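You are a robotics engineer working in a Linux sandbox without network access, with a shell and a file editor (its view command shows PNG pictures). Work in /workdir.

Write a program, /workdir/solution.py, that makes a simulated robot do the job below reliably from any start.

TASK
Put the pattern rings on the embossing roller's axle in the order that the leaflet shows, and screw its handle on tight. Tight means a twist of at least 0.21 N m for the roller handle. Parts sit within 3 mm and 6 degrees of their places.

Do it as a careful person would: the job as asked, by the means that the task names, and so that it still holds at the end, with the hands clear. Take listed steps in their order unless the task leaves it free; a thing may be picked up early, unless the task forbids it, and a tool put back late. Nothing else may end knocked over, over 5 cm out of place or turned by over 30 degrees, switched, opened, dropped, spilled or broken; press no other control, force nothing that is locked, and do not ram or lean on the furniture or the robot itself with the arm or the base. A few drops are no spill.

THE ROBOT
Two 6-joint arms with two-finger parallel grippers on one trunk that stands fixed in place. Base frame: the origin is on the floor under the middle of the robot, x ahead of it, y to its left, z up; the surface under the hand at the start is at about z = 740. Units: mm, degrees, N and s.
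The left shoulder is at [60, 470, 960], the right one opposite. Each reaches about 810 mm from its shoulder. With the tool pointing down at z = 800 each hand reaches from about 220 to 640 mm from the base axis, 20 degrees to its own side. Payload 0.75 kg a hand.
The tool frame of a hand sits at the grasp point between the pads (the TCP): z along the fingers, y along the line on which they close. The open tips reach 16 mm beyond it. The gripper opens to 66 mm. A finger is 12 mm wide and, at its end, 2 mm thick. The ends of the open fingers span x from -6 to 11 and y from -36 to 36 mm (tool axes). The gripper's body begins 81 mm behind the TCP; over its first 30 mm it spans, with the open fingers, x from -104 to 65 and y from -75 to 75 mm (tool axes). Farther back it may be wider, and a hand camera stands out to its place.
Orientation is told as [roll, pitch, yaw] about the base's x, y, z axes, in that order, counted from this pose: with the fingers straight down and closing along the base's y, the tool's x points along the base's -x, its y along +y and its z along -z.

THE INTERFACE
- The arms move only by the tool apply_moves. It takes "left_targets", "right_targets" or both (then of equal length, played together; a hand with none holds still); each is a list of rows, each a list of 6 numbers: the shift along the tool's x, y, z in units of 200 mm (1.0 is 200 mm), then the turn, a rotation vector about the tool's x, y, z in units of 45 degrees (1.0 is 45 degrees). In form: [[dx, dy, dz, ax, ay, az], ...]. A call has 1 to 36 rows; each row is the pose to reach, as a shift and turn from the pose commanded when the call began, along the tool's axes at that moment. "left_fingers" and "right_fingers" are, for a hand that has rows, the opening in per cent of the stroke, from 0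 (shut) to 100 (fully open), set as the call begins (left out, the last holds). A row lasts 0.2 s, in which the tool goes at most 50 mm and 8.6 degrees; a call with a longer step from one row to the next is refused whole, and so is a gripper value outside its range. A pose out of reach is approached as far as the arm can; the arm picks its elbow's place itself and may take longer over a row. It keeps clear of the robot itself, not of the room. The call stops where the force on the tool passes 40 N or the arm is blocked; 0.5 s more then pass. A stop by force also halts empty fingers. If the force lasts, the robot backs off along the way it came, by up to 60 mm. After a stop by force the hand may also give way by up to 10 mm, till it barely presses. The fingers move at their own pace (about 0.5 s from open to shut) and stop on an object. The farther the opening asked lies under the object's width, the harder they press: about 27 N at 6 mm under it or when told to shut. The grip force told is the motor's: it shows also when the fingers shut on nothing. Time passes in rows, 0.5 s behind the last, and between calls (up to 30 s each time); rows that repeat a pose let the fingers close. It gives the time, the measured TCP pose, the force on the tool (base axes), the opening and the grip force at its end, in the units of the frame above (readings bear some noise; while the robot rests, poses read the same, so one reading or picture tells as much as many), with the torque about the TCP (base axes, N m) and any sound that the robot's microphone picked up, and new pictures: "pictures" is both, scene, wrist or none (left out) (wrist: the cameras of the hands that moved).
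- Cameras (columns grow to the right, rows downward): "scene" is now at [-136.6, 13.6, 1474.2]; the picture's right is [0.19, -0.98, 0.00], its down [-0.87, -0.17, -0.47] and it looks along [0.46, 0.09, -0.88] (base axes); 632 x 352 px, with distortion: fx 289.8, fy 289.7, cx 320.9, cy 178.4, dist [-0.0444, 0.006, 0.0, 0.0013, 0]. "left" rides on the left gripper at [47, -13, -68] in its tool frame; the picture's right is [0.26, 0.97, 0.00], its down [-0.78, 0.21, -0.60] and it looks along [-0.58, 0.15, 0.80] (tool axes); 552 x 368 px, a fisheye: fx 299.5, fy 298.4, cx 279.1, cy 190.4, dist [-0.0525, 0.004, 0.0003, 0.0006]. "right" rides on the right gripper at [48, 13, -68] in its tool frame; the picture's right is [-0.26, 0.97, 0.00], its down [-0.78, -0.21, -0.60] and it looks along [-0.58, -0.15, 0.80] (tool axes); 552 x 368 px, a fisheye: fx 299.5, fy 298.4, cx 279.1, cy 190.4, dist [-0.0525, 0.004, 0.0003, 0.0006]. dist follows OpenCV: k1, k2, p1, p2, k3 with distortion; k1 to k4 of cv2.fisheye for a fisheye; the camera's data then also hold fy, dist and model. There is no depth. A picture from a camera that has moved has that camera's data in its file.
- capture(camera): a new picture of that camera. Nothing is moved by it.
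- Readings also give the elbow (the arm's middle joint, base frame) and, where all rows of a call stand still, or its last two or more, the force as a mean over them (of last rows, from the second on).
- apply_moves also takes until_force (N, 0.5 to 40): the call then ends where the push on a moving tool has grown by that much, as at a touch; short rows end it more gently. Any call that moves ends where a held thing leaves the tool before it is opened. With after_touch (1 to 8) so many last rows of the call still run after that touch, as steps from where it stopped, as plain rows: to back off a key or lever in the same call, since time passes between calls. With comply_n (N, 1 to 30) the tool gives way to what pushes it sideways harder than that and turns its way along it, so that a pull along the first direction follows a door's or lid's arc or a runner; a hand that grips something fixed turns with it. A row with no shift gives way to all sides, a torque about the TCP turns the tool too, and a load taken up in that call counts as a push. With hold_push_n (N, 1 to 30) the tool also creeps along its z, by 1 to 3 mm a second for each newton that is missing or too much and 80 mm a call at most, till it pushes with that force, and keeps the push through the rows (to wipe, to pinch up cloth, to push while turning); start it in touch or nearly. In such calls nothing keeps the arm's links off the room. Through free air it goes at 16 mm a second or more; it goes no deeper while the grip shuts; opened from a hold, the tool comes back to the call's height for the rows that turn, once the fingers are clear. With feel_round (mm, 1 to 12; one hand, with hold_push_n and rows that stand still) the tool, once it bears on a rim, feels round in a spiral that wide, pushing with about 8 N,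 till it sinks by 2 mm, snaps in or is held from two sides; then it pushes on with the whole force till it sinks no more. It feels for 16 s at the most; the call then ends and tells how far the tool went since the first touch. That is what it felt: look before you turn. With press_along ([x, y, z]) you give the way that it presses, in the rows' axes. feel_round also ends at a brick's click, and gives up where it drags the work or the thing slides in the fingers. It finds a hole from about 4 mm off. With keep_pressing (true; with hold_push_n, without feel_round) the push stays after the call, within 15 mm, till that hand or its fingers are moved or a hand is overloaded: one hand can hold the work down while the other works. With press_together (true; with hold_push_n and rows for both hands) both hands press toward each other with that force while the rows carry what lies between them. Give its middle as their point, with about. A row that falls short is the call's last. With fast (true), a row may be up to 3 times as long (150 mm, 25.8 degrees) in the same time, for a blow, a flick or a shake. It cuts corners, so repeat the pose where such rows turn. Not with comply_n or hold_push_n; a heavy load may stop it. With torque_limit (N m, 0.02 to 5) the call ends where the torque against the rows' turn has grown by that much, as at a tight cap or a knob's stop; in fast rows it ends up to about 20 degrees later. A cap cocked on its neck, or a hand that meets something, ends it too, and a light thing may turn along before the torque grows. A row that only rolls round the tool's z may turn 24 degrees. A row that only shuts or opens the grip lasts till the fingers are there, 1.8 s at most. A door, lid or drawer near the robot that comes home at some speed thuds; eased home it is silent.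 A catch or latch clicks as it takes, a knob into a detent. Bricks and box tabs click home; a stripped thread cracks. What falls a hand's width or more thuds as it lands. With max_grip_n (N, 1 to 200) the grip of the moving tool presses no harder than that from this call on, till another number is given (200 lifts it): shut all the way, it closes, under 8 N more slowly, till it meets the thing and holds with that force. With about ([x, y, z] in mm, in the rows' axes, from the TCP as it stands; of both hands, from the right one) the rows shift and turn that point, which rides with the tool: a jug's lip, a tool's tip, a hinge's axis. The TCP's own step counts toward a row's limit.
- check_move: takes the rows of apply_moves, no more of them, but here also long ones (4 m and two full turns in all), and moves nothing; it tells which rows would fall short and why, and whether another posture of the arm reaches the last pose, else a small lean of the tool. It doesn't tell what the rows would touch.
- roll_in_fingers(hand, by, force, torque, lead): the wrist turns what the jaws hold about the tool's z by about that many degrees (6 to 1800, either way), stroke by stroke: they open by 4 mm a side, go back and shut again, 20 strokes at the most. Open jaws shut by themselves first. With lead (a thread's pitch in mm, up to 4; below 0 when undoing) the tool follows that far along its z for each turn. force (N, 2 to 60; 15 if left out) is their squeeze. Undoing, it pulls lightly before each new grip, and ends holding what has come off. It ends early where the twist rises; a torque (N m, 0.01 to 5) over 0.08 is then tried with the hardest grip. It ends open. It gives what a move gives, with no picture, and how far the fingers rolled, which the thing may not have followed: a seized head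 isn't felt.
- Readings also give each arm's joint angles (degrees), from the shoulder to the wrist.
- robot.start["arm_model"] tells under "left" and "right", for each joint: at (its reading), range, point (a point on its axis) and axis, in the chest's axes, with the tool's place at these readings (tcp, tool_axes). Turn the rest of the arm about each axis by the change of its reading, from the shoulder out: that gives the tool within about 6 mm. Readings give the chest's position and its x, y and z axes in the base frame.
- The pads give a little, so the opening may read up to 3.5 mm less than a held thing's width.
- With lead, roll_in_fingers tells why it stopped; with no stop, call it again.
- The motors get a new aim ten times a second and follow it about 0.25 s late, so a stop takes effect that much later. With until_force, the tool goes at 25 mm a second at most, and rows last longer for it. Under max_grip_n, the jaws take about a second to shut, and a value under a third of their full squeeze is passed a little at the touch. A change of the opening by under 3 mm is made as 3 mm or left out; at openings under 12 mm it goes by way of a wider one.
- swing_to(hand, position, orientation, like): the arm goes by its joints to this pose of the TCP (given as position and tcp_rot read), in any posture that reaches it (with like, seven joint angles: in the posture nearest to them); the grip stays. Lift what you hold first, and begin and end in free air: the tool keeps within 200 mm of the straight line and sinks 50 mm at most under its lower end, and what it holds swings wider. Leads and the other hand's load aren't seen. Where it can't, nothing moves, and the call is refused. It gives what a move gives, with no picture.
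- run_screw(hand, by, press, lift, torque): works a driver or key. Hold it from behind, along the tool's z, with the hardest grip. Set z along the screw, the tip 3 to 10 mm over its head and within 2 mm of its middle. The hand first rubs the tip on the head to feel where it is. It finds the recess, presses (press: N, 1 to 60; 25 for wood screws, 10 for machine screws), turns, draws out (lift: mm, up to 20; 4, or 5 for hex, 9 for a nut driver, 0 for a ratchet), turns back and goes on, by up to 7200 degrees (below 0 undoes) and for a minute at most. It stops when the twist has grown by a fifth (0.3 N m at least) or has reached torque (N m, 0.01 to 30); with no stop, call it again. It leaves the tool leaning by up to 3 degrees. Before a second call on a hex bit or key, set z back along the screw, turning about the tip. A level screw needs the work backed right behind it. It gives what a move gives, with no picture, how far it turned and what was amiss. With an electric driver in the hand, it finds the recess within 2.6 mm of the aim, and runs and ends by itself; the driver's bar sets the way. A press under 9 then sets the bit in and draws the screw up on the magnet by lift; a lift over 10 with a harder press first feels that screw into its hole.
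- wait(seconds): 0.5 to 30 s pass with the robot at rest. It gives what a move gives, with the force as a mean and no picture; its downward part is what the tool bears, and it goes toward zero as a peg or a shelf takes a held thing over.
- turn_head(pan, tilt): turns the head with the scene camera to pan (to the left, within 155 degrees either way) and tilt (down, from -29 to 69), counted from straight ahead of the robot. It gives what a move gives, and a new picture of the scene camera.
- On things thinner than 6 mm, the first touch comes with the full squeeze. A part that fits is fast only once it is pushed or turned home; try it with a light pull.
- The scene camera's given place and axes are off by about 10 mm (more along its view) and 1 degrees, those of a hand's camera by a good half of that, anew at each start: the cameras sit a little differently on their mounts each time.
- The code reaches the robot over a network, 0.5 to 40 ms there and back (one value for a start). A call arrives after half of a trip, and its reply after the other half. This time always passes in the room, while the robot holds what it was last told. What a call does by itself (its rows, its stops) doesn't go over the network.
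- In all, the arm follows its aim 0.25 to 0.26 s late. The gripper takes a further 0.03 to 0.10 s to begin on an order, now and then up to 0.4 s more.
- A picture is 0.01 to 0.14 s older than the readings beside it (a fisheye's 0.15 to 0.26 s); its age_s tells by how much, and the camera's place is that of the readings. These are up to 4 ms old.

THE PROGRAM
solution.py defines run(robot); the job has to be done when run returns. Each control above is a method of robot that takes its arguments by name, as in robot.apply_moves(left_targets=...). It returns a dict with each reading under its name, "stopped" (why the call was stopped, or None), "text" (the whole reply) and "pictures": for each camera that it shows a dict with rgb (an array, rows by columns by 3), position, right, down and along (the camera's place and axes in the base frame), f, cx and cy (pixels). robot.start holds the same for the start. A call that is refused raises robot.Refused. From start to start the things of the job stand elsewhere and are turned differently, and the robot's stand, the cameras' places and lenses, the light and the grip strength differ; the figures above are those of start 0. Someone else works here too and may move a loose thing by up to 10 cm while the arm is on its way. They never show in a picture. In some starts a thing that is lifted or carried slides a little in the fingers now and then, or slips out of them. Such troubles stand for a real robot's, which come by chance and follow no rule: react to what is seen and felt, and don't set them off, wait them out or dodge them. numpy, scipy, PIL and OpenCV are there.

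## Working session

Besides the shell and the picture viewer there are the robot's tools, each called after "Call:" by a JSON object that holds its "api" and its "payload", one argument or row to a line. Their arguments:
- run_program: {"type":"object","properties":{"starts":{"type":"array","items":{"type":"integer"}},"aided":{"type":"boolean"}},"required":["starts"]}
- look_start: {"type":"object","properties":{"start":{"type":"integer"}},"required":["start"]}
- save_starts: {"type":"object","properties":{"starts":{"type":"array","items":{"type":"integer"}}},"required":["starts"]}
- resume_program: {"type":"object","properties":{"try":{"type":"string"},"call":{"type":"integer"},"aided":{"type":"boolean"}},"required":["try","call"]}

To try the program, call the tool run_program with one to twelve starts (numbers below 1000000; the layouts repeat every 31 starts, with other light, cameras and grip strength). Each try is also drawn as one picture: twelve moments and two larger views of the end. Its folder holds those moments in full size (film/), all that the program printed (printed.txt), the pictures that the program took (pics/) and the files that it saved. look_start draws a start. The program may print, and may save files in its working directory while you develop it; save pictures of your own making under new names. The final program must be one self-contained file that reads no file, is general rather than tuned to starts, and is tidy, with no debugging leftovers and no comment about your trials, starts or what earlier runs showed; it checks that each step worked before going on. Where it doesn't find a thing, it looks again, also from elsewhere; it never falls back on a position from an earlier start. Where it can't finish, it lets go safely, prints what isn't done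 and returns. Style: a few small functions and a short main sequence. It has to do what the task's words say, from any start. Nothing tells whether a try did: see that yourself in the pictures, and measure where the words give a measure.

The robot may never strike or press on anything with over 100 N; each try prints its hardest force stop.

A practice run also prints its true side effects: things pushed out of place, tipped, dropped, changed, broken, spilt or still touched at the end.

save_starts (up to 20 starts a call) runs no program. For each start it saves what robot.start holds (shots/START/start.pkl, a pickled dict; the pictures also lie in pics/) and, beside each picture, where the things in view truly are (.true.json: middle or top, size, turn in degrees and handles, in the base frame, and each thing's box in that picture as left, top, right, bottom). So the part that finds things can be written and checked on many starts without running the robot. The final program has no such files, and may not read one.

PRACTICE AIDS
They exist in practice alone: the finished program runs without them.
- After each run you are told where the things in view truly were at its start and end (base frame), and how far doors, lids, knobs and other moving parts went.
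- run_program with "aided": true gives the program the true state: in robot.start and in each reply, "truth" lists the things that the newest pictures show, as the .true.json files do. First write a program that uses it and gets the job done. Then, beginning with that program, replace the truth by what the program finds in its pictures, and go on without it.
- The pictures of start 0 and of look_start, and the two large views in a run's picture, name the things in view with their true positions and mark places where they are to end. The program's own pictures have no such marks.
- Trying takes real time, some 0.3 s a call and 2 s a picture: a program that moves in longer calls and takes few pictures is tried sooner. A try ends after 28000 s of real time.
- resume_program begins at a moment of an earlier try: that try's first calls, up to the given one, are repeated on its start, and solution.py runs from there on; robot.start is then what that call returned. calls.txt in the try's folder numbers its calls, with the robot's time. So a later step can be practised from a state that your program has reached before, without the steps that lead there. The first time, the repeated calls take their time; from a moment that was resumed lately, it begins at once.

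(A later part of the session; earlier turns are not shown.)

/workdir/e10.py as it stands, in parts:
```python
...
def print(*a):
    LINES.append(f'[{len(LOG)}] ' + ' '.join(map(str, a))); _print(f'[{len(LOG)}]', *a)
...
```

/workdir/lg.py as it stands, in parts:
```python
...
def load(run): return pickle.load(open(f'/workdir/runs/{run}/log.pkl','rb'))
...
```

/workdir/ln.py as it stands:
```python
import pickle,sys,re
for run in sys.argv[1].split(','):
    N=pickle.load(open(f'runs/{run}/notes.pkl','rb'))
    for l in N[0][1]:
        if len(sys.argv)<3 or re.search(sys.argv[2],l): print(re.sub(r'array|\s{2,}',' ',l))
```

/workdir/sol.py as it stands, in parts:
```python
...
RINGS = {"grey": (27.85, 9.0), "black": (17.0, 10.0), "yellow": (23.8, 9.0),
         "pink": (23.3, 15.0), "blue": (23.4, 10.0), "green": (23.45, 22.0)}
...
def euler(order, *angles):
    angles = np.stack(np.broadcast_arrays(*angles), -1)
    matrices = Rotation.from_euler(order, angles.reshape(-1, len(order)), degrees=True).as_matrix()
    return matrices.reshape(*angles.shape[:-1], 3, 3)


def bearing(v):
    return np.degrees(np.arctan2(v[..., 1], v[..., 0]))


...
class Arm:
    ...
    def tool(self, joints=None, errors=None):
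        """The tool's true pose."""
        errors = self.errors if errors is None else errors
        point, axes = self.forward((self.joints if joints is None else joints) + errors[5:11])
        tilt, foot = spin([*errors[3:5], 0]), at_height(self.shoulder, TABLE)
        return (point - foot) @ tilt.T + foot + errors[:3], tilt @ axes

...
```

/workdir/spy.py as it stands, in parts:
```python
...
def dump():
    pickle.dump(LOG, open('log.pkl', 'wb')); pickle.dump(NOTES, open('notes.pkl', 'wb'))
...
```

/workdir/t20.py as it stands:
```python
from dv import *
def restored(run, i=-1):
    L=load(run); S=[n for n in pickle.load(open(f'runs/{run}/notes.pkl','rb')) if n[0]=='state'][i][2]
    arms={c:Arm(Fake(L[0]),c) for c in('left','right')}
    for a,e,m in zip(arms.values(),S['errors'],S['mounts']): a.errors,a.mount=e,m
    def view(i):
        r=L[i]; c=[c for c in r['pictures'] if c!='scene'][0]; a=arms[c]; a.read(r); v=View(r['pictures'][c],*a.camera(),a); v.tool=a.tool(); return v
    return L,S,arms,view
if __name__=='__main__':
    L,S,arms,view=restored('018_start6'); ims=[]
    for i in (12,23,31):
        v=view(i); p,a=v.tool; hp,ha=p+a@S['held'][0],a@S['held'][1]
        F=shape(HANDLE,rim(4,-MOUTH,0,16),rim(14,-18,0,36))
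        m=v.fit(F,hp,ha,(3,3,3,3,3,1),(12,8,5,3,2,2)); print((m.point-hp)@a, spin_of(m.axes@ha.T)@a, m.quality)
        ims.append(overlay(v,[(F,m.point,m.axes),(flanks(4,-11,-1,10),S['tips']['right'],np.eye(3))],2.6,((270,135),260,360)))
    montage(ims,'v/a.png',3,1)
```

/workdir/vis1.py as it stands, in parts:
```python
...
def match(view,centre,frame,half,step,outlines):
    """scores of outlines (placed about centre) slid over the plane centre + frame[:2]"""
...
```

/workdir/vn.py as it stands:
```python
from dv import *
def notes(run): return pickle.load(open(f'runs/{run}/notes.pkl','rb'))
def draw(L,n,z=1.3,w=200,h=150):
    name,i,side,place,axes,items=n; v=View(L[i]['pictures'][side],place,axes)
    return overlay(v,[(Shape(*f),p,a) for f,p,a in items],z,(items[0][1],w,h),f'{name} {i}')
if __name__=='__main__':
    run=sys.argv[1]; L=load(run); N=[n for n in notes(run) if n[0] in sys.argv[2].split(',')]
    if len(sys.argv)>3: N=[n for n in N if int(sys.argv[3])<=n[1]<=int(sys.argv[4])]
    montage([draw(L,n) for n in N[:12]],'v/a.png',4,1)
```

Call:
{"api": "run_program", "payload": {
  "starts": [95,65,62,63,67,68,69,70,71,72,73,74]
}}

```text
start 95: the program ran to its end; ended at 1219 s after 550 calls; force stops 0; side effects: none; picture: runs/034_start95/film.png
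truly, at the start (base frame, mm): guide ring middle [335.0, 230.0, 744.0], turned 3.0 degrees; spacer ring middle [454.0, 26.0, 745.0], turned -38.0 degrees; fluted ring middle [612.0, 33.0, 744.0], turned 95.0 degrees; ribbed ring middle [328.0, 71.0, 747.0], turned -81.0 degrees; beaded ring middle [587.0, 265.0, 745.0], turned -21.0 degrees; quilted ring middle [569.0, 164.0, 751.0], turned -80.0 degrees; beaded ring middle [594.0, -84.0, 745.0], turned 64.0 degrees; ribbed ring middle [496.0, 250.0, 747.0], turned 166.0 degrees; fluted ring middle [414.0, 147.0, 744.0], turned -162.0 degrees; spacer ring middle [463.0, -92.0, 745.0], turned -27.0 degrees; guide ring middle [701.0, -226.0, 744.0], turned 16.0 degrees; roller handle middle [377.0, -175.0, 754.0], turned -10.0 degrees; roller axle middle [540.0, 60.0, 845.0], turned -90.0 degrees; pink macaron box inner wall middle [462.0, -338.0, 741.0], turned to 0.0 degrees (shut 90.0, open 0.0); pink macaron box right front ear middle [366.0, -391.0, 741.0], turned to -0.0 degrees (shut 90.0, open 0.0); pink macaron box wall top middle [462.0, -365.0, 741.0], turned to -0.0 degrees (shut 90.0, open 0.0)
truly, at the end (base frame, mm): guide ring middle [539.0, 60.0, 806.0], turned 26.0 degrees; spacer ring middle [454.0, 26.0, 745.0], turned -38.0 degrees; fluted ring middle [612.0, 33.0, 744.0], turned 95.0 degrees; ribbed ring middle [540.0, 60.0, 894.0], turned -45.0 degrees; beaded ring middle [540.0, 61.0, 849.0], turned -41.0 degrees; quilted ring middle [540.0, 61.0, 865.0], turned -80.0 degrees; beaded ring middle [540.0, 60.0, 881.0], turned 96.0 degrees; ribbed ring middle [540.0, 60.0, 837.0], turned 172.0 degrees; fluted ring middle [540.0, 60.0, 825.0], turned -141.0 degrees; guide ring middle [701.0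, -226.0, 744.0], turned 16.0 degrees; roller handle middle [377.0, -175.0, 754.0], turned -10.0 degrees; sugar rose middle [392.0, 510.0, 781.0], turned -90.0 degrees; heart topper middle [444.0, 535.0, 796.0], turned -90.0 degrees; pink macaron box right front ear middle [366.0, -391.0, 741.0], turned to -0.0 degrees (shut 90.0, open 0.0); sugar rose middle [392.0, 560.0, 781.0], turned -90.0 degrees; pink macaron box right side middle [366.0, -493.0, 741.0], turned to -0.0 degrees (shut 90.0, open 0.0)
truly, parts that move: pink macaron box inner wall turns from 90 (shut) to 0 (open) degrees: 0 at the start, 0 to 0 on the way, 0 at the end; pink macaron box right front ear turns from 90 (shut) to 0 (open) degrees: -0 at the start, -0 to -0 on the way, -0 at the end; pink macaron box wall top turns from 90 (shut) to 0 (open) degrees: -0 at the start, -0 to -0 on the way, -0 at the end; pink macaron box right side turns from 90 (shut) to 0 (open) degrees: -0 at the start, -0 to -0 on the way, -0 at the end; pink macaron box front wall turns from 90 (shut) to 0 (open) degrees: -0 at the start, -0 to -0 on the way, -0 at the end
[243] Trying again: the yellow part cannot be brought to the axle
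[287] Trying again: the yellow part cannot be brought to the axle
[329] Trying again: the yellow part cannot be brought to the axle
[371] Trying again: the yellow part cannot be brought to the axle
[415] Trying again: the yellow part cannot be brought to the axle
[457] Trying again: the yellow part cannot be brought to the axle
[499] Trying again: the yellow part cannot be brought to the axle
[543] Trying again: the yellow part cannot be brought to the axle
[543] Not done, as too many attempts failed: 3 rings are not on, and the handle is not tight.

start 65: the program ran to its end; ended at 807 s after 426 calls; force stops 0; side effects: none; picture: runs/034_start65/film.png
truly, at the start (base frame, mm): guide ring middle [406.0, 77.0, 744.0], turned -64.0 degrees; spacer ring middle [526.0, -304.0, 745.0], turned 147.0 degrees; fluted ring middle [570.0, -19.0, 744.0], turned -58.0 degrees; ribbed ring middle [328.0, -126.0, 747.0], turned -105.0 degrees; beaded ring middle [511.0, 196.0, 745.0], turned 87.0 degrees; quilted ring middle [428.0, 204.0, 751.0], turned -71.0 degrees; beaded ring middle [449.0, -229.0, 745.0], turned 13.0 degrees; ribbed ring middle [307.0, 21.0, 747.0], turned -63.0 degrees; fluted ring middle [424.0, -22.0, 744.0], turned -139.0 degrees; spacer ring middle [580.0, 198.0, 745.0], turned -168.0 degrees; guide ring middle [572.0, 122.0, 744.0], turned -78.0 degrees; roller handle middle [531.0, -121.0, 754.0], turned -32.0 degrees; roller axle middle [490.0, 10.0, 845.0], turned -90.0 degrees; pink macaron box inner wall middle [412.0, -388.0, 741.0], turned to 0.0 degrees (shut 90.0, open 0.0); pink macaron box wall top middle [412.0, -415.0, 741.0], turned to -0.0 degrees (shut 90.0, open 0.0); pink macaron box right front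 ear middle [316.0, -441.0, 741.0], turned to -0.0 degrees (shut 90.0, open 0.0)
truly, at the end (base frame, mm): guide ring middle [490.0, 10.0, 806.0], turned -75.0 degrees; spacer ring middle [490.0, 10.0, 916.0], turned -160.0 degrees; fluted ring middle [490.0, 10.0, 825.0], turned -47.0 degrees; ribbed ring middle [490.0, 10.0, 837.0], turned -89.0 degrees; beaded ring middle [490.0, 10.0, 850.0], turned 90.0 degrees; quilted ring middle [490.0, 10.0, 866.0], turned -63.0 degrees; beaded ring middle [490.0, 10.0, 882.0], turned 48.0 degrees; ribbed ring middle [490.0, 10.0, 894.0], turned -29.0 degrees; fluted ring middle [490.0, 10.0, 906.0], turned -135.0 degrees; guide ring middle [490.0, 10.0, 925.0], turned -94.0 degrees; roller handle middle [490.0, 10.0, 957.0], turned -157.0 degrees; sugar rose middle [342.0, 460.0, 781.0], turned -90.0 degrees; heart topper middle [394.0, 485.0, 796.0], turned -90.0 degrees; sugar rose middle [342.0, 510.0, 781.0], turned -90.0 degrees; short pillar middle [446.0, 460.0, 796.0], turned -90.0 degrees; sugar rose middle [342.0, 560.0, 781.0], turned -90.0 degrees
truly, parts that move: pink macaron box inner wall turns from 90 (shut) to 0 (open) degrees: 0 at the start, 0 to 0 on the way, 0 at the end; pink macaron box wall top turns from 90 (shut) to 0 (open) degrees: -0 at the start, -0 to -0 on the way, -0 at the end; pink macaron box right front ear turns from 90 (shut) to 0 (open) degrees: -0 at the start, -0 to -0 on the way, -0 at the end; pink macaron box front wall turns from 90 (shut) to 0 (open) degrees: -0 at the start, -0 to -0 on the way, -0 at the end; pink macaron box left front ear turns from 90 (shut) to 0 (open) degrees: -0 at the start, -0 to -0 on the way, -0 at the end
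[416] The rings are on the axle and the handle is tight.

start 62: the program ran to its end; ended at 816 s after 437 calls; force stops 0; side effects: none; picture: runs/034_start62/film.png
truly, at the start (base frame, mm): guide ring middle [248.0, -30.0, 744.0], turned 56.0 degrees; spacer ring middle [493.0, -83.0, 745.0], turned -19.0 degrees; fluted ring middle [280.0, 200.0, 744.0], turned 54.0 degrees; ribbed ring middle [394.0, -234.0, 747.0], turned -13.0 degrees; beaded ring middle [385.0, 174.0, 745.0], turned -168.0 degrees; quilted ring middle [467.0, 38.0, 751.0], turned -54.0 degrees; beaded ring middle [361.0, -345.0, 745.0], turned -17.0 degrees; ribbed ring middle [376.0, -95.0, 747.0], turned 56.0 degrees; fluted ring middle [568.0, -341.0, 744.0], turned -38.0 degrees; spacer ring middle [350.0, 88.0, 745.0], turned 90.0 degrees; guide ring middle [471.0, -151.0, 744.0], turned -90.0 degrees; roller handle middle [684.0, -276.0, 754.0], turned 156.0 degrees; roller axle middle [440.0, -40.0, 845.0], turned -90.0 degrees; pink macaron box inner wall middle [362.0, -438.0, 741.0], turned to 0.0 degrees (shut 90.0, open 0.0); pink macaron box wall top middle [362.0, -465.0, 741.0], turned to -0.0 degrees (shut 90.0, open 0.0); pink macaron box front wall middle [362.0, -493.0, 741.0], turned to -0.0 degrees (shut 90.0, open 0.0)
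truly, at the end (base frame, mm): guide ring middle [440.0, -40.0, 925.0], turned 112.0 degrees; spacer ring middle [440.0, -40.0, 916.0], turned -74.0 degrees; fluted ring middle [440.0, -40.0, 906.0], turned 79.0 degrees; ribbed ring middle [440.0, -40.0, 894.0], turned 19.0 degrees; beaded ring middle [440.0, -40.0, 850.0], turned -161.0 degrees; quilted ring middle [440.0, -40.0, 866.0], turned -32.0 degrees; beaded ring middle [440.0, -40.0, 882.0], turned 37.0 degrees; ribbed ring middle [440.0, -41.0, 837.0], turned 72.0 degrees; fluted ring middle [440.0, -41.0, 825.0], turned 14.0 degrees; guide ring middle [440.0, -40.0, 806.0], turned -61.0 degrees; roller handle middle [440.0, -40.0, 957.0], turned 172.0 degrees; heart topper middle [344.0, 435.0, 796.0], turned -90.0 degrees; sugar rose middle [292.0, 410.0, 781.0], turned -90.0 degrees; sugar rose middle [292.0, 460.0, 781.0], turned -90.0 degrees; short pillar middle [396.0, 410.0, 796.0], turned -90.0 degrees; short pillar middle [396.0, 460.0, 796.0], turned -90.0 degrees
truly, parts that move: pink macaron box inner wall turns from 90 (shut) to 0 (open) degrees: 0 at the start, 0 to 0 on the way, 0 at the end; pink macaron box wall top turns from 90 (shut) to 0 (open) degrees: -0 at the start, -0 to -0 on the way, -0 at the end; pink macaron box front wall turns from 90 (shut) to 0 (open) degrees: -0 at the start, -0 to -0 on the way, -0 at the end; pink macaron box right front ear turns from 90 (shut) to 0 (open) degrees: -0 at the start, -0 to -0 on the way, -0 at the end; pink macaron box left front ear turns from 90 (shut) to 0 (open) degrees: -0 at the start, -0 to -0 on the way, -0 at the end
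[427] The rings are on the axle and the handle is tight.

start 63: the program ran to its end; ended at 898 s after 471 calls; force stops 0; side effects: none; picture: runs/034_start63/film.png
truly, at the start (base frame, mm): guide ring middle [397.0, 52.0, 744.0], turned 86.0 degrees; spacer ring middle [524.0, -198.0, 745.0], turned 78.0 degrees; fluted ring middle [457.0, 247.0, 744.0], turned -3.0 degrees; ribbed ring middle [335.0, -78.0, 747.0], turned 36.0 degrees; beaded ring middle [372.0, 238.0, 745.0], turned 40.0 degrees; quilted ring middle [580.0, 112.0, 751.0], turned -149.0 degrees; beaded ring middle [431.0, -158.0, 745.0], turned 76.0 degrees; ribbed ring middle [450.0, -61.0, 747.0], turned 92.0 degrees; fluted ring middle [324.0, -234.0, 744.0], turned -6.0 degrees; spacer ring middle [321.0, 162.0, 745.0], turned 138.0 degrees; guide ring middle [542.0, -118.0, 744.0], turned -53.0 degrees; roller handle middle [445.0, -249.0, 754.0], turned 165.0 degrees; roller axle middle [490.0, 10.0, 845.0], turned -90.0 degrees; pink macaron box inner wall middle [412.0, -388.0, 741.0], turned to 0.0 degrees (shut 90.0, open 0.0); sugar rose middle [342.0, 460.0, 781.0], turned -90.0 degrees; pink macaron box wall top middle [412.0, -415.0, 741.0], turned to -0.0 degrees (shut 90.0, open 0.0)
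truly, at the end (base frame, mm): guide ring middle [490.0, 10.0, 806.0], turned 74.0 degrees; spacer ring middle [490.0, 10.0, 916.0], turned 115.0 degrees; fluted ring middle [490.0, 10.0, 825.0], turned -3.0 degrees; ribbed ring middle [490.0, 10.0, 837.0], turned 51.0 degrees; beaded ring middle [490.0, 10.0, 882.0], turned 47.0 degrees; quilted ring middle [490.0, 10.0, 866.0], turned -162.0 degrees; beaded ring middle [490.0, 10.0, 850.0], turned 83.0 degrees; ribbed ring middle [490.0, 10.0, 894.0], turned 92.0 degrees; fluted ring middle [490.0, 10.0, 906.0], turned 20.0 degrees; spacer ring middle [490.0, 10.0, 816.0], turned 116.0 degrees; guide ring middle [490.0, 10.0, 925.0], turned -35.0 degrees; roller handle middle [490.0, 10.0, 957.0], turned -157.0 degrees; sugar rose middle [342.0, 460.0, 781.0], turned -90.0 degrees; heart topper middle [394.0, 485.0, 796.0], turned -90.0 degrees; sugar rose middle [342.0, 510.0, 781.0], turned -90.0 degrees; short pillar middle [446.0, 460.0, 796.0], turned -90.0 degrees
truly, parts that move: pink macaron box inner wall turns from 90 (shut) to 0 (open) degrees: 0 at the start, 0 to 0 on the way, 0 at the end; pink macaron box wall top turns from 90 (shut) to 0 (open) degrees: -0 at the start, -0 to -0 on the way, -0 at the end; pink macaron box right front ear turns from 90 (shut) to 0 (open) degrees: -0 at the start, -0 to -0 on the way, -0 at the end; pink macaron box front wall turns from 90 (shut) to 0 (open) degrees: -0 at the start, -0 to -0 on the way, -0 at the end; pink macaron box left front ear turns from 90 (shut) to 0 (open) degrees: -0 at the start, -0 to -0 on the way, -0 at the end
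[149] Trying again: the blue part is not where it was
[461] The rings are on the axle and the handle is tight.

start 67: the program ran to its end; ended at 1644 s after 805 calls; force stops 0; side effects: none; picture: runs/034_start67/film.png
truly, at the start (base frame, mm): guide ring middle [257.0, 31.0, 744.0], turned -13.0 degrees; spacer ring middle [352.0, -57.0, 745.0], turned 150.0 degrees; fluted ring middle [522.0, -59.0, 744.0], turned -45.0 degrees; ribbed ring middle [423.0, -52.0, 747.0], turned -174.0 degrees; beaded ring middle [500.0, 252.0, 745.0], turned 32.0 degrees; quilted ring middle [497.0, 129.0, 751.0], turned 171.0 degrees; beaded ring middle [310.0, -237.0, 745.0], turned 147.0 degrees; ribbed ring middle [407.0, 236.0, 747.0], turned 39.0 degrees; fluted ring middle [425.0, -180.0, 744.0], turned -75.0 degrees; spacer ring middle [593.0, 314.0, 745.0], turned 177.0 degrees; guide ring middle [276.0, 203.0, 744.0], turned -118.0 degrees; roller handle middle [450.0, -270.0, 754.0], turned -60.0 degrees; roller axle middle [440.0, 60.0, 845.0], turned -90.0 degrees; pink macaron box inner wall middle [362.0, -338.0, 741.0], turned to 0.0 degrees (shut 90.0, open 0.0); pink macaron box wall top middle [362.0, -365.0, 741.0], turned to -0.0 degrees (shut 90.0, open 0.0); pink macaron box front wall middle [362.0, -392.0, 741.0], turned to -0.0 degrees (shut 90.0, open 0.0)
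truly, at the end (base frame, mm): guide ring middle [440.0, 60.0, 806.0], turned -49.0 degrees; spacer ring middle [455.0, 457.0, 758.0], turned 47.0 degrees; fluted ring middle [440.0, 60.0, 825.0], turned -32.0 degrees; ribbed ring middle [440.0, 60.0, 837.0], turned -170.0 degrees; beaded ring middle [440.0, 61.0, 849.0], turned 16.0 degrees; quilted ring middle [440.0, 60.0, 865.0], turned 167.0 degrees; beaded ring middle [440.0, 60.0, 881.0], turned 179.0 degrees; ribbed ring middle [440.0, 60.0, 894.0], turned 31.0 degrees; fluted ring middle [440.0, 60.0, 906.0], turned -39.0 degrees; guide ring middle [276.0, 203.0, 744.0], turned -118.0 degrees; roller handle middle [450.0, -270.0, 754.0], turned -60.0 degrees; heart topper middle [344.0, 535.0, 796.0], turned -90.0 degrees; sugar rose middle [292.0, 510.0, 781.0], turned -90.0 degrees; short pillar middle [396.0, 510.0, 796.0], turned -90.0 degrees; sugar rose middle [292.0, 560.0, 781.0], turned -90.0 degrees; long pillar middle [448.0, 510.0, 802.0], turned -90.0 degrees
truly, parts that move: pink macaron box inner wall turns from 90 (shut) to 0 (open) degrees: 0 at the start, 0 to 0 on the way, 0 at the end; pink macaron box wall top turns from 90 (shut) to 0 (open) degrees: -0 at the start, -0 to -0 on the way, -0 at the end; pink macaron box front wall turns from 90 (shut) to 0 (open) degrees: -0 at the start, -0 to -0 on the way, -0 at the end; pink macaron box right front ear turns from 90 (shut) to 0 (open) degrees: -0 at the start, -0 to -0 on the way, -0 at the end; pink macaron box left front ear turns from 90 (shut) to 0 (open) degrees: -0 at the start, -0 to -0 on the way, -0 at the end
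[125] Trying again: the black ring does not lie on the stack
[222] Trying again: the black ring does not lie on the stack
[493] Trying again: the black part cannot be brought to the axle
[537] Trying again: no black part shows on the table
[579] Trying again: no black part shows on the table
[621] Trying again: the black part cannot be brought to the axle
[665] Trying again: no black part shows on the table
[712] Trying again: the black part is not where it was
[754] Trying again: the black part cannot be brought to the axle
[798] Trying again: the black part cannot be brought to the axle
[798] Not done, as too many attempts failed: 2 rings are not on, and the handle is not tight.

start 68: the program ran to its end; ended at 733 s after 417 calls; force stops 0; side effects: none; picture: runs/034_start68/film.png
truly, at the start (base frame, mm): guide ring middle [540.0, -6.0, 744.0], turned 102.0 degrees; spacer ring middle [362.0, -27.0, 745.0], turned 48.0 degrees; fluted ring middle [369.0, 211.0, 744.0], turned -149.0 degrees; ribbed ring middle [484.0, -192.0, 747.0], turned -92.0 degrees; beaded ring middle [502.0, 180.0, 745.0], turned -138.0 degrees; quilted ring middle [460.0, 79.0, 751.0], turned 123.0 degrees; beaded ring middle [285.0, -216.0, 745.0], turned -99.0 degrees; ribbed ring middle [341.0, -109.0, 747.0], turned -130.0 degrees; fluted ring middle [518.0, -355.0, 744.0], turned 150.0 degrees; spacer ring middle [281.0, 161.0, 745.0], turned -58.0 degrees; guide ring middle [494.0, -109.0, 744.0], turned 35.0 degrees; roller handle middle [386.0, -226.0, 754.0], turned 17.0 degrees; roller axle middle [440.0, -40.0, 845.0], turned -90.0 degrees; short pillar middle [396.0, 410.0, 796.0], turned -90.0 degrees; sugar rose middle [292.0, 410.0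, 781.0], turned -90.0 degrees; long pillar middle [448.0, 410.0, 802.0], turned -90.0 degrees
truly, at the end (base frame, mm): guide ring middle [440.0, -40.0, 806.0], turned 92.0 degrees; spacer ring middle [441.0, -40.0, 816.0], turned 63.0 degrees; fluted ring middle [440.0, -40.0, 825.0], turned -143.0 degrees; ribbed ring middle [440.0, -40.0, 894.0], turned -58.0 degrees; beaded ring middle [440.0, -40.0, 850.0], turned -139.0 degrees; quilted ring middle [440.0, -39.0, 866.0], turned 111.0 degrees; beaded ring middle [441.0, -40.0, 882.0], turned -130.0 degrees; ribbed ring middle [440.0, -41.0, 837.0], turned -120.0 degrees; fluted ring middle [441.0, -40.0, 906.0], turned -156.0 degrees; guide ring middle [440.0, -40.0, 925.0], turned 12.0 degrees; roller handle middle [440.0, -40.0, 957.0], turned -147.0 degrees; heart topper middle [344.0, 435.0, 796.0], turned -90.0 degrees; sugar rose middle [292.0, 410.0, 781.0], turned -90.0 degrees; sugar rose middle [292.0, 460.0, 781.0], turned -90.0 degrees; short pillar middle [396.0, 410.0, 796.0], turned -90.0 degrees; short pillar middle [396.0, 460.0, 796.0], turned -90.0 degrees
truly, parts that move: pink macaron box inner wall turns from 90 (shut) to 0 (open) degrees: 0 at the start, 0 to 0 on the way, 0 at the end; pink macaron box wall top turns from 90 (shut) to 0 (open) degrees: -0 at the start, -0 to -0 on the way, -0 at the end; pink macaron box right front ear turns from 90 (shut) to 0 (open) degrees: -0 at the start, -0 to -0 on the way, -0 at the end; pink macaron box front wall turns from 90 (shut) to 0 (open) degrees: -0 at the start, -0 to -0 on the way, -0 at the end; pink macaron box left front ear turns from 90 (shut) to 0 (open) degrees: -0 at the start, -0 to -0 on the way, -0 at the end
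[407] The rings are on the axle and the handle is tight.

start 69: the program ran to its end; ended at 828 s after 460 calls; force stops 0; side effects: none; picture: runs/034_start69/film.png
truly, at the start (base frame, mm): guide ring middle [490.0, 139.0, 744.0], turned -173.0 degrees; spacer ring middle [630.0, -314.0, 745.0], turned 89.0 degrees; fluted ring middle [337.0, -138.0, 744.0], turned 48.0 degrees; ribbed ring middle [461.0, -226.0, 747.0], turned 27.0 degrees; beaded ring middle [596.0, 202.0, 745.0], turned -153.0 degrees; quilted ring middle [320.0, 52.0, 751.0], turned 18.0 degrees; beaded ring middle [423.0, -92.0, 745.0], turned -118.0 degrees; ribbed ring middle [333.0, 158.0, 747.0], turned 38.0 degrees; fluted ring middle [404.0, 31.0, 744.0], turned -20.0 degrees; spacer ring middle [360.0, 245.0, 745.0], turned -41.0 degrees; guide ring middle [362.0, -274.0, 744.0], turned 53.0 degrees; roller handle middle [531.0, 67.0, 754.0], turned 165.0 degrees; roller axle middle [490.0, -40.0, 845.0], turned -90.0 degrees; sugar rose middle [342.0, 410.0, 781.0], turned -90.0 degrees; heart topper middle [394.0, 435.0, 796.0], turned -90.0 degrees; short pillar middle [446.0, 410.0, 796.0], turned -90.0 degrees
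truly, at the end (base frame, mm): guide ring middle [490.0, -40.0, 806.0], turned -172.0 degrees; spacer ring middle [491.0, -40.0, 816.0], turned 121.0 degrees; fluted ring middle [490.0, -40.0, 906.0], turned 79.0 degrees; ribbed ring middle [490.0, -40.0, 894.0], turned 71.0 degrees; beaded ring middle [490.0, -40.0, 882.0], turned -168.0 degrees; quilted ring middle [490.0, -40.0, 866.0], turned 7.0 degrees; beaded ring middle [490.0, -40.0, 850.0], turned -101.0 degrees; ribbed ring middle [490.0, -40.0, 837.0], turned 13.0 degrees; fluted ring middle [489.0, -40.0, 825.0], turned -33.0 degrees; guide ring middle [490.0, -40.0, 925.0], turned 82.0 degrees; roller handle middle [490.0, -40.0, 957.0], turned -171.0 degrees; heart topper middle [394.0, 435.0, 796.0], turned -90.0 degrees; sugar rose middle [342.0, 410.0, 781.0], turned -90.0 degrees; sugar rose middle [342.0, 460.0, 781.0], turned -90.0 degrees; sugar rose middle [342.0, 510.0, 781.0], turned -90.0 degrees; short pillar middle [446.0, 410.0, 796.0], turned -90.0 degrees
truly, parts that move: pink macaron box right front ear turns from 90 (shut) to 0 (open) degrees: -0 at the start, -0 to -0 on the way, -0 at the end; pink macaron box inner wall turns from 90 (shut) to 0 (open) degrees: 0 at the start, 0 to 0 on the way, 0 at the end; pink macaron box wall top turns from 90 (shut) to 0 (open) degrees: -0 at the start, -0 to -0 on the way, -0 at the end; pink macaron box front wall turns from 90 (shut) to 0 (open) degrees: -0 at the start, -0 to -0 on the way, -0 at the end; pink macaron box left front ear turns from 90 (shut) to 0 (open) degrees: -0 at the start, -0 to -0 on the way, -0 at the end
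[450] The rings are on the axle and the handle is tight.

start 70: the program ran to its end; ended at 874 s after 475 calls; force stops 0; side effects: none; picture: runs/034_start70/film.png
truly, at the start (base frame, mm): guide ring middle [359.0, 191.0, 744.0], turned 147.0 degrees; spacer ring middle [390.0, -171.0, 745.0], turned -94.0 degrees; fluted ring middle [382.0, 75.0, 744.0], turned 36.0 degrees; ribbed ring middle [611.0, -145.0, 747.0], turned -34.0 degrees; beaded ring middle [473.0, -1.0, 745.0], turned -67.0 degrees; quilted ring middle [513.0, 240.0, 751.0], turned -129.0 degrees; beaded ring middle [375.0, -295.0, 745.0], turned 36.0 degrees; ribbed ring middle [635.0, 51.0, 747.0], turned -31.0 degrees; fluted ring middle [583.0, -330.0, 744.0], turned 152.0 degrees; spacer ring middle [468.0, 123.0, 745.0], turned -116.0 degrees; guide ring middle [614.0, 154.0, 744.0], turned 39.0 degrees; roller handle middle [471.0, -84.0, 754.0], turned 180.0 degrees; roller axle middle [540.0, 10.0, 845.0], turned -90.0 degrees; pink macaron box inner wall middle [462.0, -388.0, 741.0], turned to 0.0 degrees (shut 90.0, open 0.0); pink macaron box right front ear middle [366.0, -441.0, 741.0], turned to -0.0 degrees (shut 90.0, open 0.0); pink macaron box wall top middle [462.0, -415.0, 741.0], turned to -0.0 degrees (shut 90.0, open 0.0)
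truly, at the end (base frame, mm): guide ring middle [540.0, 10.0, 925.0], turned 159.0 degrees; spacer ring middle [540.0, 10.0, 916.0], turned -85.0 degrees; fluted ring middle [540.0, 10.0, 825.0], turned 30.0 degrees; ribbed ring middle [540.0, 10.0, 837.0], turned -30.0 degrees; beaded ring middle [540.0, 10.0, 850.0], turned -62.0 degrees; quilted ring middle [540.0, 10.0, 866.0], turned -126.0 degrees; beaded ring middle [540.0, 10.0, 882.0], turned 69.0 degrees; ribbed ring middle [540.0, 10.0, 894.0], turned -47.0 degrees; fluted ring middle [540.0, 10.0, 906.0], turned -174.0 degrees; guide ring middle [540.0, 10.0, 806.0], turned 28.0 degrees; roller handle middle [540.0, 10.0, 957.0], turned -162.0 degrees; sugar rose middle [392.0, 460.0, 781.0], turned -90.0 degrees; heart topper middle [444.0, 485.0, 796.0], turned -90.0 degrees; sugar rose middle [392.0, 510.0, 781.0], turned -90.0 degrees; sugar rose middle [392.0, 560.0, 781.0], turned -90.0 degrees; pink macaron box right front ear middle [366.0, -441.0, 741.0], turned to -0.0 degrees (shut 90.0, open 0.0)
truly, parts that move: pink macaron box inner wall turns from 90 (shut) to 0 (open) degrees: 0 at the start, 0 to 0 on the way, 0 at the end; pink macaron box right front ear turns from 90 (shut) to 0 (open) degrees: -0 at the start, -0 to -0 on the way, -0 at the end; pink macaron box wall top turns from 90 (shut) to 0 (open) degrees: -0 at the start, -0 to -0 on the way, -0 at the end; pink macaron box right side turns from 90 (shut) to 0 (open) degrees: -0 at the start, -0 to -0 on the way, -0 at the end; pink macaron box front wall turns from 90 (shut) to 0 (open) degrees: -0 at the start, -0 to -0 on the way, -0 at the end; pink macaron box left front ear turns from 90 (shut) to 0 (open) degrees: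 -0 at the start, -0 to -0 on the way, -0 at the end
[465] The rings are on the axle and the handle is tight.

start 71: the program ran to its end; ended at 777 s after 435 calls; force stops 0; side effects: none; picture: runs/034_start71/film.png
truly, at the start (base frame, mm): guide ring middle [417.0, -73.0, 744.0], turned -90.0 degrees; spacer ring middle [431.0, -226.0, 745.0], turned -21.0 degrees; fluted ring middle [323.0, -67.0, 744.0], turned 44.0 degrees; ribbed ring middle [312.0, -172.0, 747.0], turned -20.0 degrees; beaded ring middle [328.0, 187.0, 745.0], turned -121.0 degrees; quilted ring middle [570.0, 15.0, 751.0], turned -128.0 degrees; beaded ring middle [532.0, -150.0, 745.0], turned 88.0 degrees; ribbed ring middle [458.0, 210.0, 747.0], turned -158.0 degrees; fluted ring middle [506.0, -286.0, 744.0], turned -88.0 degrees; spacer ring middle [465.0, 106.0, 745.0], turned 6.0 degrees; guide ring middle [352.0, 26.0, 744.0], turned 115.0 degrees; roller handle middle [457.0, 42.0, 754.0], turned 37.0 degrees; roller axle middle [490.0, -40.0, 845.0], turned -90.0 degrees; sugar rose middle [342.0, 410.0, 781.0], turned -90.0 degrees
truly, at the end (base frame, mm): guide ring middle [490.0, -39.0, 806.0], turned -98.0 degrees; spacer ring middle [490.0, -40.0, 916.0], turned 4.0 degrees; fluted ring middle [490.0, -39.0, 825.0], turned 56.0 degrees; ribbed ring middle [490.0, -39.0, 837.0], turned -6.0 degrees; beaded ring middle [490.0, -39.0, 882.0], turned -105.0 degrees; quilted ring middle [490.0, -40.0, 866.0], turned -118.0 degrees; beaded ring middle [490.0, -40.0, 850.0], turned 97.0 degrees; ribbed ring middle [490.0, -39.0, 894.0], turned -157.0 degrees; fluted ring middle [490.0, -40.0, 906.0], turned -47.0 degrees; spacer ring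 middle [490.0, -39.0, 816.0], turned 30.0 degrees; guide ring middle [490.0, -40.0, 925.0], turned 144.0 degrees; roller handle middle [490.0, -40.0, 957.0], turned -155.0 degrees; heart topper middle [394.0, 435.0, 796.0], turned -90.0 degrees; sugar rose middle [342.0, 410.0, 781.0], turned -90.0 degrees; sugar rose middle [342.0, 460.0, 781.0], turned -90.0 degrees; sugar rose middle [342.0, 510.0, 781.0], turned -90.0 degrees
truly, parts that move: pink macaron box right front ear turns from 90 (shut) to 0 (open) degrees: -0 at the start, -0 to -0 on the way, -0 at the end; pink macaron box inner wall turns from 90 (shut) to 0 (open) degrees: 0 at the start, 0 to 0 on the way, 0 at the end; pink macaron box wall top turns from 90 (shut) to 0 (open) degrees: -0 at the start, -0 to -0 on the way, -0 at the end; pink macaron box front wall turns from 90 (shut) to 0 (open) degrees: -0 at the start, -0 to -0 on the way, -0 at the end; pink macaron box left front ear turns from 90 (shut) to 0 (open) degrees: -0 at the start, -0 to -0 on the way, -0 at the end
[425] The rings are on the axle and the handle is tight.

start 72: the program ran to its end; ended at 757 s after 410 calls; force stops 0; side effects: none; picture: runs/034_start72/film.png
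truly, at the start (base frame, mm): guide ring middle [421.0, 233.0, 744.0], turned -90.0 degrees; spacer ring middle [354.0, 26.0, 745.0], turned -136.0 degrees; fluted ring middle [506.0, 57.0, 744.0], turned 151.0 degrees; ribbed ring middle [323.0, -52.0, 747.0], turned 68.0 degrees; beaded ring middle [530.0, 184.0, 745.0], turned -12.0 degrees; quilted ring middle [529.0, -29.0, 751.0], turned 74.0 degrees; beaded ring middle [534.0, -203.0, 745.0], turned 126.0 degrees; ribbed ring middle [311.0, 242.0, 747.0], turned 106.0 degrees; fluted ring middle [368.0, 105.0, 744.0], turned -137.0 degrees; spacer ring middle [281.0, 110.0, 745.0], turned 16.0 degrees; guide ring middle [476.0, -319.0, 744.0], turned -40.0 degrees; roller handle middle [321.0, -219.0, 754.0], turned 93.0 degrees; roller axle middle [440.0, 10.0, 845.0], turned -90.0 degrees; pink macaron box inner wall middle [362.0, -388.0, 741.0], turned to 0.0 degrees (shut 90.0, open 0.0); leaflet middle [691.0, 10.0, 873.0], turned -90.0 degrees; pink macaron box wall top middle [362.0, -415.0, 741.0], turned to -0.0 degrees (shut 90.0, open 0.0)
truly, at the end (base frame, mm): guide ring middle [440.0, 10.0, 806.0], turned -88.0 degrees; fluted ring middle [440.0, 10.0, 906.0], turned -169.0 degrees; ribbed ring middle [440.0, 10.0, 837.0], turned 89.0 degrees; beaded ring middle [440.0, 10.0, 850.0], turned -32.0 degrees; quilted ring middle [440.0, 10.0, 866.0], turned 41.0 degrees; beaded ring middle [440.0, 10.0, 882.0], turned 167.0 degrees; ribbed ring middle [440.0, 10.0, 894.0], turned 77.0 degrees; fluted ring middle [440.0, 10.0, 825.0], turned -139.0 degrees; guide ring middle [440.0, 10.0, 925.0], turned 9.0 degrees; roller handle middle [440.0, 10.0, 957.0], turned -144.0 degrees; heart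 topper middle [344.0, 485.0, 796.0], turned -90.0 degrees; sugar rose middle [292.0, 460.0, 781.0], turned -90.0 degrees; short pillar middle [396.0, 460.0, 796.0], turned -90.0 degrees; sugar rose middle [292.0, 510.0, 781.0], turned -90.0 degrees; short pillar middle [396.0, 510.0, 796.0], turned -90.0 degrees; long pillar middle [448.0, 460.0, 802.0], turned -90.0 degrees
truly, parts that move: pink macaron box inner wall turns from 90 (shut) to 0 (open) degrees: 0 at the start, 0 to 0 on the way, 0 at the end; pink macaron box wall top turns from 90 (shut) to 0 (open) degrees: -0 at the start, -0 to -0 on the way, -0 at the end; pink macaron box right front ear turns from 90 (shut) to 0 (open) degrees: -0 at the start, -0 to -0 on the way, -0 at the end; pink macaron box front wall turns from 90 (shut) to 0 (open) degrees: -0 at the start, -0 to -0 on the way, -0 at the end; pink macaron box left front ear turns from 90 (shut) to 0 (open) degrees: -0 at the start, -0 to -0 on the way, -0 at the end
[400] The rings are on the axle and the handle is tight.

start 73: the program ran to its end; ended at 828 s after 432 calls; force stops 0; side effects: none; picture: runs/034_start73/film.png
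truly, at the start (base frame, mm): guide ring middle [424.0, 141.0, 744.0], turned 130.0 degrees; spacer ring middle [348.0, -10.0, 745.0], turned -25.0 degrees; fluted ring middle [445.0, 13.0, 744.0], turned -13.0 degrees; ribbed ring middle [612.0, -247.0, 747.0], turned -121.0 degrees; beaded ring middle [593.0, 126.0, 745.0], turned -155.0 degrees; quilted ring middle [624.0, -83.0, 751.0], turned -93.0 degrees; beaded ring middle [333.0, 107.0, 745.0], turned 149.0 degrees; ribbed ring middle [410.0, 238.0, 747.0], turned 58.0 degrees; fluted ring middle [451.0, -226.0, 744.0], turned -177.0 degrees; spacer ring middle [492.0, -98.0, 745.0], turned 92.0 degrees; guide ring middle [630.0, 36.0, 744.0], turned -54.0 degrees; roller handle middle [520.0, 140.0, 754.0], turned 79.0 degrees; roller axle middle [540.0, 10.0, 845.0], turned -90.0 degrees
truly, at the end (base frame, mm): guide ring middle [540.0, 10.0, 925.0], turned 145.0 degrees; spacer ring middle [540.0, 10.0, 916.0], turned -26.0 degrees; ribbed ring middle [540.0, 10.0, 837.0], turned -89.0 degrees; beaded ring middle [540.0, 10.0, 850.0], turned -167.0 degrees; quilted ring middle [540.0, 10.0, 866.0], turned -83.0 degrees; beaded ring middle [540.0, 10.0, 882.0], turned 127.0 degrees; ribbed ring middle [540.0, 10.0, 894.0], turned 42.0 degrees; fluted ring middle [540.0, 10.0, 906.0], turned -171.0 degrees; guide ring middle [540.0, 10.0, 806.0], turned -63.0 degrees; roller handle middle [540.0, 10.0, 957.0], turned 107.0 degrees; sugar rose middle [392.0, 460.0, 781.0], turned -90.0 degrees; heart topper middle [444.0, 485.0, 796.0], turned -90.0 degrees; sugar rose middle [392.0, 510.0, 781.0], turned -90.0 degrees; sugar rose middle [392.0, 560.0, 781.0], turned -90.0 degrees; pink macaron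 box right front ear middle [366.0, -441.0, 741.0], turned to -0.0 degrees (shut 90.0, open 0.0); short pillar middle [496.0, 460.0, 796.0], turned -90.0 degrees
truly, parts that move: pink macaron box right front ear turns from 90 (shut) to 0 (open) degrees: -0 at the start, -0 to -0 on the way, -0 at the end; pink macaron box right side turns from 90 (shut) to 0 (open) degrees: -0 at the start, -0 to -0 on the way, -0 at the end; pink macaron box wall top turns from 90 (shut) to 0 (open) degrees: -0 at the start, -0 to -0 on the way, -0 at the end; pink macaron box inner wall turns from 90 (shut) to 0 (open) degrees: 0 at the start, 0 to 0 on the way, 0 at the end; pink macaron box left front ear turns from 90 (shut) to 0 (open) degrees: -0 at the start, -0 to -0 on the way, -0 at the end; pink macaron box front wall turns from 90 (shut) to 0 (open) degrees: -0 at the start, -0 to -0 on the way, -0 at the end
[422] The rings are on the axle and the handle is tight.

start 74: the program ran to its end; ended at 980 s after 511 calls; force stops 0; side effects: none; picture: runs/034_start74/film.png
truly, at the start (base frame, mm): guide ring middle [466.0, 242.0, 744.0], turned -179.0 degrees; spacer ring middle [379.0, -75.0, 745.0], turned -3.0 degrees; fluted ring middle [482.0, 133.0, 744.0], turned 118.0 degrees; ribbed ring middle [531.0, -195.0, 747.0], turned -90.0 degrees; beaded ring middle [582.0, 115.0, 745.0], turned -123.0 degrees; quilted ring middle [316.0, 192.0, 751.0], turned -154.0 degrees; beaded ring middle [354.0, -271.0, 745.0], turned 24.0 degrees; ribbed ring middle [339.0, 48.0, 747.0], turned 132.0 degrees; fluted ring middle [514.0, -97.0, 744.0], turned -114.0 degrees; spacer ring middle [405.0, 173.0, 745.0], turned -99.0 degrees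; guide ring middle [553.0, 16.0, 744.0], turned 172.0 degrees; roller handle middle [649.0, -219.0, 754.0], turned -170.0 degrees; roller axle middle [490.0, 10.0, 845.0], turned -90.0 degrees; pink macaron box inner wall middle [412.0, -388.0, 741.0], turned to 0.0 degrees (shut 90.0, open 0.0); pink macaron box wall top middle [412.0, -415.0, 741.0], turned to -0.0 degrees (shut 90.0, open 0.0); pink macaron box right front ear middle [316.0, -441.0, 741.0], turned to -0.0 degrees (shut 90.0, open 0.0)
truly, at the end (base frame, mm): guide ring middle [489.0, 10.0, 806.0], turned -177.0 degrees; fluted ring middle [490.0, 10.0, 906.0], turned 110.0 degrees; ribbed ring middle [490.0, 9.0, 837.0], turned -64.0 degrees; beaded ring middle [490.0, 10.0, 850.0], turned -137.0 degrees; quilted ring middle [490.0, 10.0, 866.0], turned -134.0 degrees; beaded ring middle [490.0, 10.0, 882.0], turned 46.0 degrees; ribbed ring middle [490.0, 10.0, 894.0], turned 113.0 degrees; fluted ring middle [489.0, 10.0, 825.0], turned -96.0 degrees; spacer ring middle [490.0, 10.0, 916.0], turned -106.0 degrees; guide ring middle [490.0, 10.0, 925.0], turned -171.0 degrees; roller handle middle [490.0, 10.0, 957.0], turned 115.0 degrees; sugar rose middle [342.0, 460.0, 781.0], turned -90.0 degrees; heart topper middle [394.0, 485.0, 796.0], turned -90.0 degrees; sugar rose middle [342.0, 510.0, 781.0], turned -90.0 degrees; short pillar middle [446.0, 460.0, 796.0], turned -90.0 degrees; sugar rose middle [342.0, 560.0, 781.0], turned -90.0 degrees
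truly, parts that move: pink macaron box inner wall turns from 90 (shut) to 0 (open) degrees: 0 at the start, 0 to 0 on the way, 0 at the end; pink macaron box wall top turns from 90 (shut) to 0 (open) degrees: -0 at the start, -0 to -0 on the way, -0 at the end; pink macaron box right front ear turns from 90 (shut) to 0 (open) degrees: -0 at the start, -0 to -0 on the way, -0 at the end; pink macaron box front wall turns from 90 (shut) to 0 (open) degrees: -0 at the start, -0 to -0 on the way, -0 at the end; pink macaron box left front ear turns from 90 (shut) to 0 (open) degrees: -0 at the start, -0 to -0 on the way, -0 at the end
[298] Trying again: the grey part is not where it was
[501] The rings are on the axle and the handle is tight.
```

```bash
cd /workdir; python3 ln.py 034_start67 | cut -c1-150 | head -48; python3 vn.py 034_start67 ring 80 270
```

```text
[40-40] axle_in (3,  ([-0.71, 0.11]))
[40-51] pick_up ('grey', 'right', True, -7.9, 'lean', 35, 'shift',  ([1.37, 2.64]), 'w', 53.1)
[54-54] ring_at ('grey', ( ([ 7.43, -2.26, -0.33]),  ([-1.38, -0.24]), 0.42, 'grey'))
[54-54] axle_in (1,  ([ 0.14, -0.11]))
[54-60] dab ('grey',  ([0., 0., 0.]), -7.5)
[69-69] ring_at ('grey', ( ([ 0.13, -0.13, -1.33]),  ([-0.28, -0.09]), 0.62, 'grey'))
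[69-69] on_stack True
[78-78] axle_in (3,  ([-0. , -0.55]))
[78-87] pick_up ('black', 'left', True, -8.8, 'lean', 35, 'shift',  ([ 1.97, -2.12]), 'w', 34.9)
[90-90] ring_at ('black', ( ([11.06, -0.2 , -3.03]),  ([0.63, 5.53]), 0.45, 'black'))
[90-90] axle_in (1,  ([-0.28, -0.22]))
[90-95] dab ('black',  ([0., 0., 0.]), -4.8)
[118-118] ring_at ('black', None)
[121-121] ring_at ('black', None)
[123-123] ring_at ('black', None)
[125-125] ring_at ('black', None)
[118-125] on_stack False
[125] Trying again: the black ring does not lie on the stack
[165-165] ring_at ('black', None)
[167-167] ring_at ('black', None)
[169-169] ring_at ('black', None)
[162-169] on_stack False
[170-177] pick_up ('black', 'left', True, -7.2, 'lean', 35, 'shift',  ([0.49, 0.48]), 'w', 34.7)
[180-180] ring_at ('black', ( ([11.9 , -0.03, -6.78]),  ([1.71, 6.3 ]), 0.41, 'black'))
[180-180] axle_in (1,  ([-0.15, -0.12]))
[180-182] dab ('black',  ([0., 0., 0.]), -6.1)
[215-215] ring_at ('black', None)
[218-218] ring_at ('black', None)
[220-220] ring_at ('black', ( ([ 0.02, 0.02, -32.8 ]),  ([0.42, 5.85]), 0.43, None))
[222-222] ring_at ('black', None)
[215-222] on_stack False
[222] Trying again: the black ring does not lie on the stack
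[260-260] ring_at ('black', None)
[262-262] ring_at ('black', ( ([ 0. , 0.01, -32.11]),  ([-0.51, 4. ]), 0.43, None))
[264-264] ring_at ('black', None)
[257-264] on_stack False
[265-274] pick_up ('black', 'left', True, -8.5, 'lean', 35, 'shift',  ([0.11, 1.43]), 'w', 34.7)
[277-277] ring_at ('black', ( ([ 7.36, 0.52, -3.69]),  ([-0.41, 3.79]), 0.43, 'black'))
[277-277] axle_in (1,  ([-0.31, -0.24]))
[277-306] dab ('black',  ([ 2.5, -2.5, 0. ]), -9.3)
[315-315] ring_at ('black', ( ([-0.05, -0.02, -0.19]),  ([-1.25, 1.92]), 0.44, 'black'))
[315-315] on_stack True
[316-325] pick_up ('yellow', 'right', True, -8.8, 'lean', 35, 'shift',  ([-0.54, 0.29]), 'w', 48.7)
[328-328] ring_at ('yellow', ( ([ 1.39, -0.11, -0.61]),  ([ 0.26, -0.27]), 0.46, 'yellow'))
[328-328] axle_in (1,  ([ 0.24, -0.19]))
[328-331] dab ('yellow',  ([0., 0., 0.]), -8.4)
[340-340] ring_at ('yellow', ( ([-0.02, 0.07, -0.63]),  ([0.34, 0.43]), 0.51, 'yellow'))
[340-340] on_stack True
```

View /workdir/v/a.png

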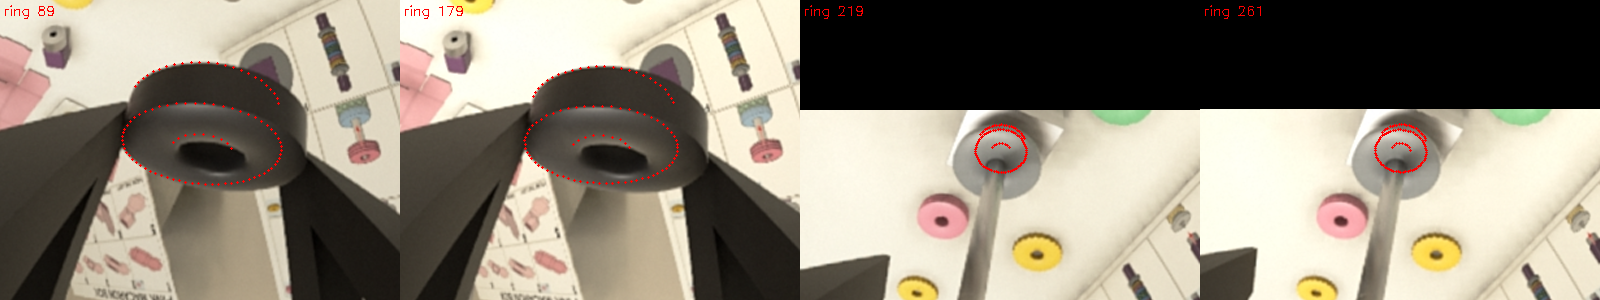

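```bash
cd /workdir; cat > t44.py <<'E'
from t23 import *
import re,glob
def inhand(pattern='runs/03[14]_*'):
    out=[]
    for d in sorted(glob.glob(pattern)):
        run=d.split('/')[1]
        try: L,S,arms,view=restored(run,0)
        except Exception: continue
        N=pickle.load(open(d+'/notes.pkl','rb')); lines=N[0][1]; R={n[1]:n for n in N if n[0]=='ring'}
        for k,l in enumerate(lines):
            m=re.match(r"\[(\d+)-\d+\] ring_at \('(\w+)', \(array\(\[([^\]]*)\]",l)
            if not m or k+1>=len(lines) or 'axle_in' not in lines[k+1]: continue
            i=int(m[1])-1; off=np.array([float(x) for x in m[3].split(',')]); v=view(i); ax=euler('Z',bearing(v.tool[1][:,2]))
            p=R[i][5][0][1]; dl=lines[k+2] if k+2<len(lines) else ''
            md=re.match(r"\[(\d+)-(\d+)\] dab \('\w+', array\(\[([^\]]*)\]\), (.*)\)",dl)
            v.arm=None
            out.append(dict(run=run,i=i,kind=m[2],view=v,top=p-ax@off,ax=ax,off=off,width=arms[[c for c in L[i]['pictures']][0]].width,dab=md and ([float(x) for x in md[3].split(',')][:2],float(md[4]),int(md[2])-int(md[1]))))
    return out
if __name__=='__main__':
    D=inhand(); pickle.dump(D,open('/tmp/inhand.pkl','wb'))
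    for kind in RINGS:
        d=[x for x in D if x['kind']==kind]; o=np.array([x['off'] for x in d])
        print(kind,len(d),'median',np.median(o,0).round(1),'sd',o.std(0).round(1),'first dab ok',sum(x['dab'] is not None and not any(x['dab'][0]) for x in d))
        for x in d:
            if abs(x['off'][0])>4 or not x['dab'] or any(x['dab'][0]) or x['dab'][1]>-6: print('   ',x['run'],x['i'],x['off'].round(1),x['width'],x['dab'])
E
python3 t44.py
```

```text
grey 34 median [0.6 0.4 0.6] sd [1.6 1.  0.8] first dab ok 34
    034_start67 53 [ 7.4 -2.3 -0.3] 53.1 ([0.0, 0.0], -7.5, 6)
black 36 median [0.4 0.2 0.5] sd [3.2 1.1 1.8] first dab ok 35
    031_start85 89 [ 5.2 -0.2 -1.3] 34.2 ([0.0, 0.0], -7.1, 3)
    034_start67 89 [11.1 -0.2 -3. ] 34.9 ([0.0, 0.0], -4.8, 5)
    034_start67 179 [11.9 -0.  -6.8] 34.7 ([0.0, 0.0], -6.1, 2)
    034_start67 276 [ 7.4  0.5 -3.7] 34.7 ([2.5, -2.5], -9.3, 29)
yellow 35 median [1.3 0.1 0.3] sd [1.  1.1 0.5] first dab ok 35
    031_start64 453 [4.1 0.1 0.1] 48.7 ([0.0, 0.0], -10.9, 4)
pink 36 median [0.7 0.3 0.4] sd [1.  1.  0.7] first dab ok 36
    034_start63 276 [2.6 0.3 0.8] 45.6 ([0.0, 0.0], -4.9, 3)
blue 36 median [0.3 0.5 0.5] sd [1.  1.1 0.8] first dab ok 36
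green 18 median [ 0.7  0.  -0.1] sd [1.  1.1 1.1] first dab ok 18
    031_start86 196 [-0.2 -0.6  0.3] 46.0 ([0.0, 0.0], -5.7, 4)
```

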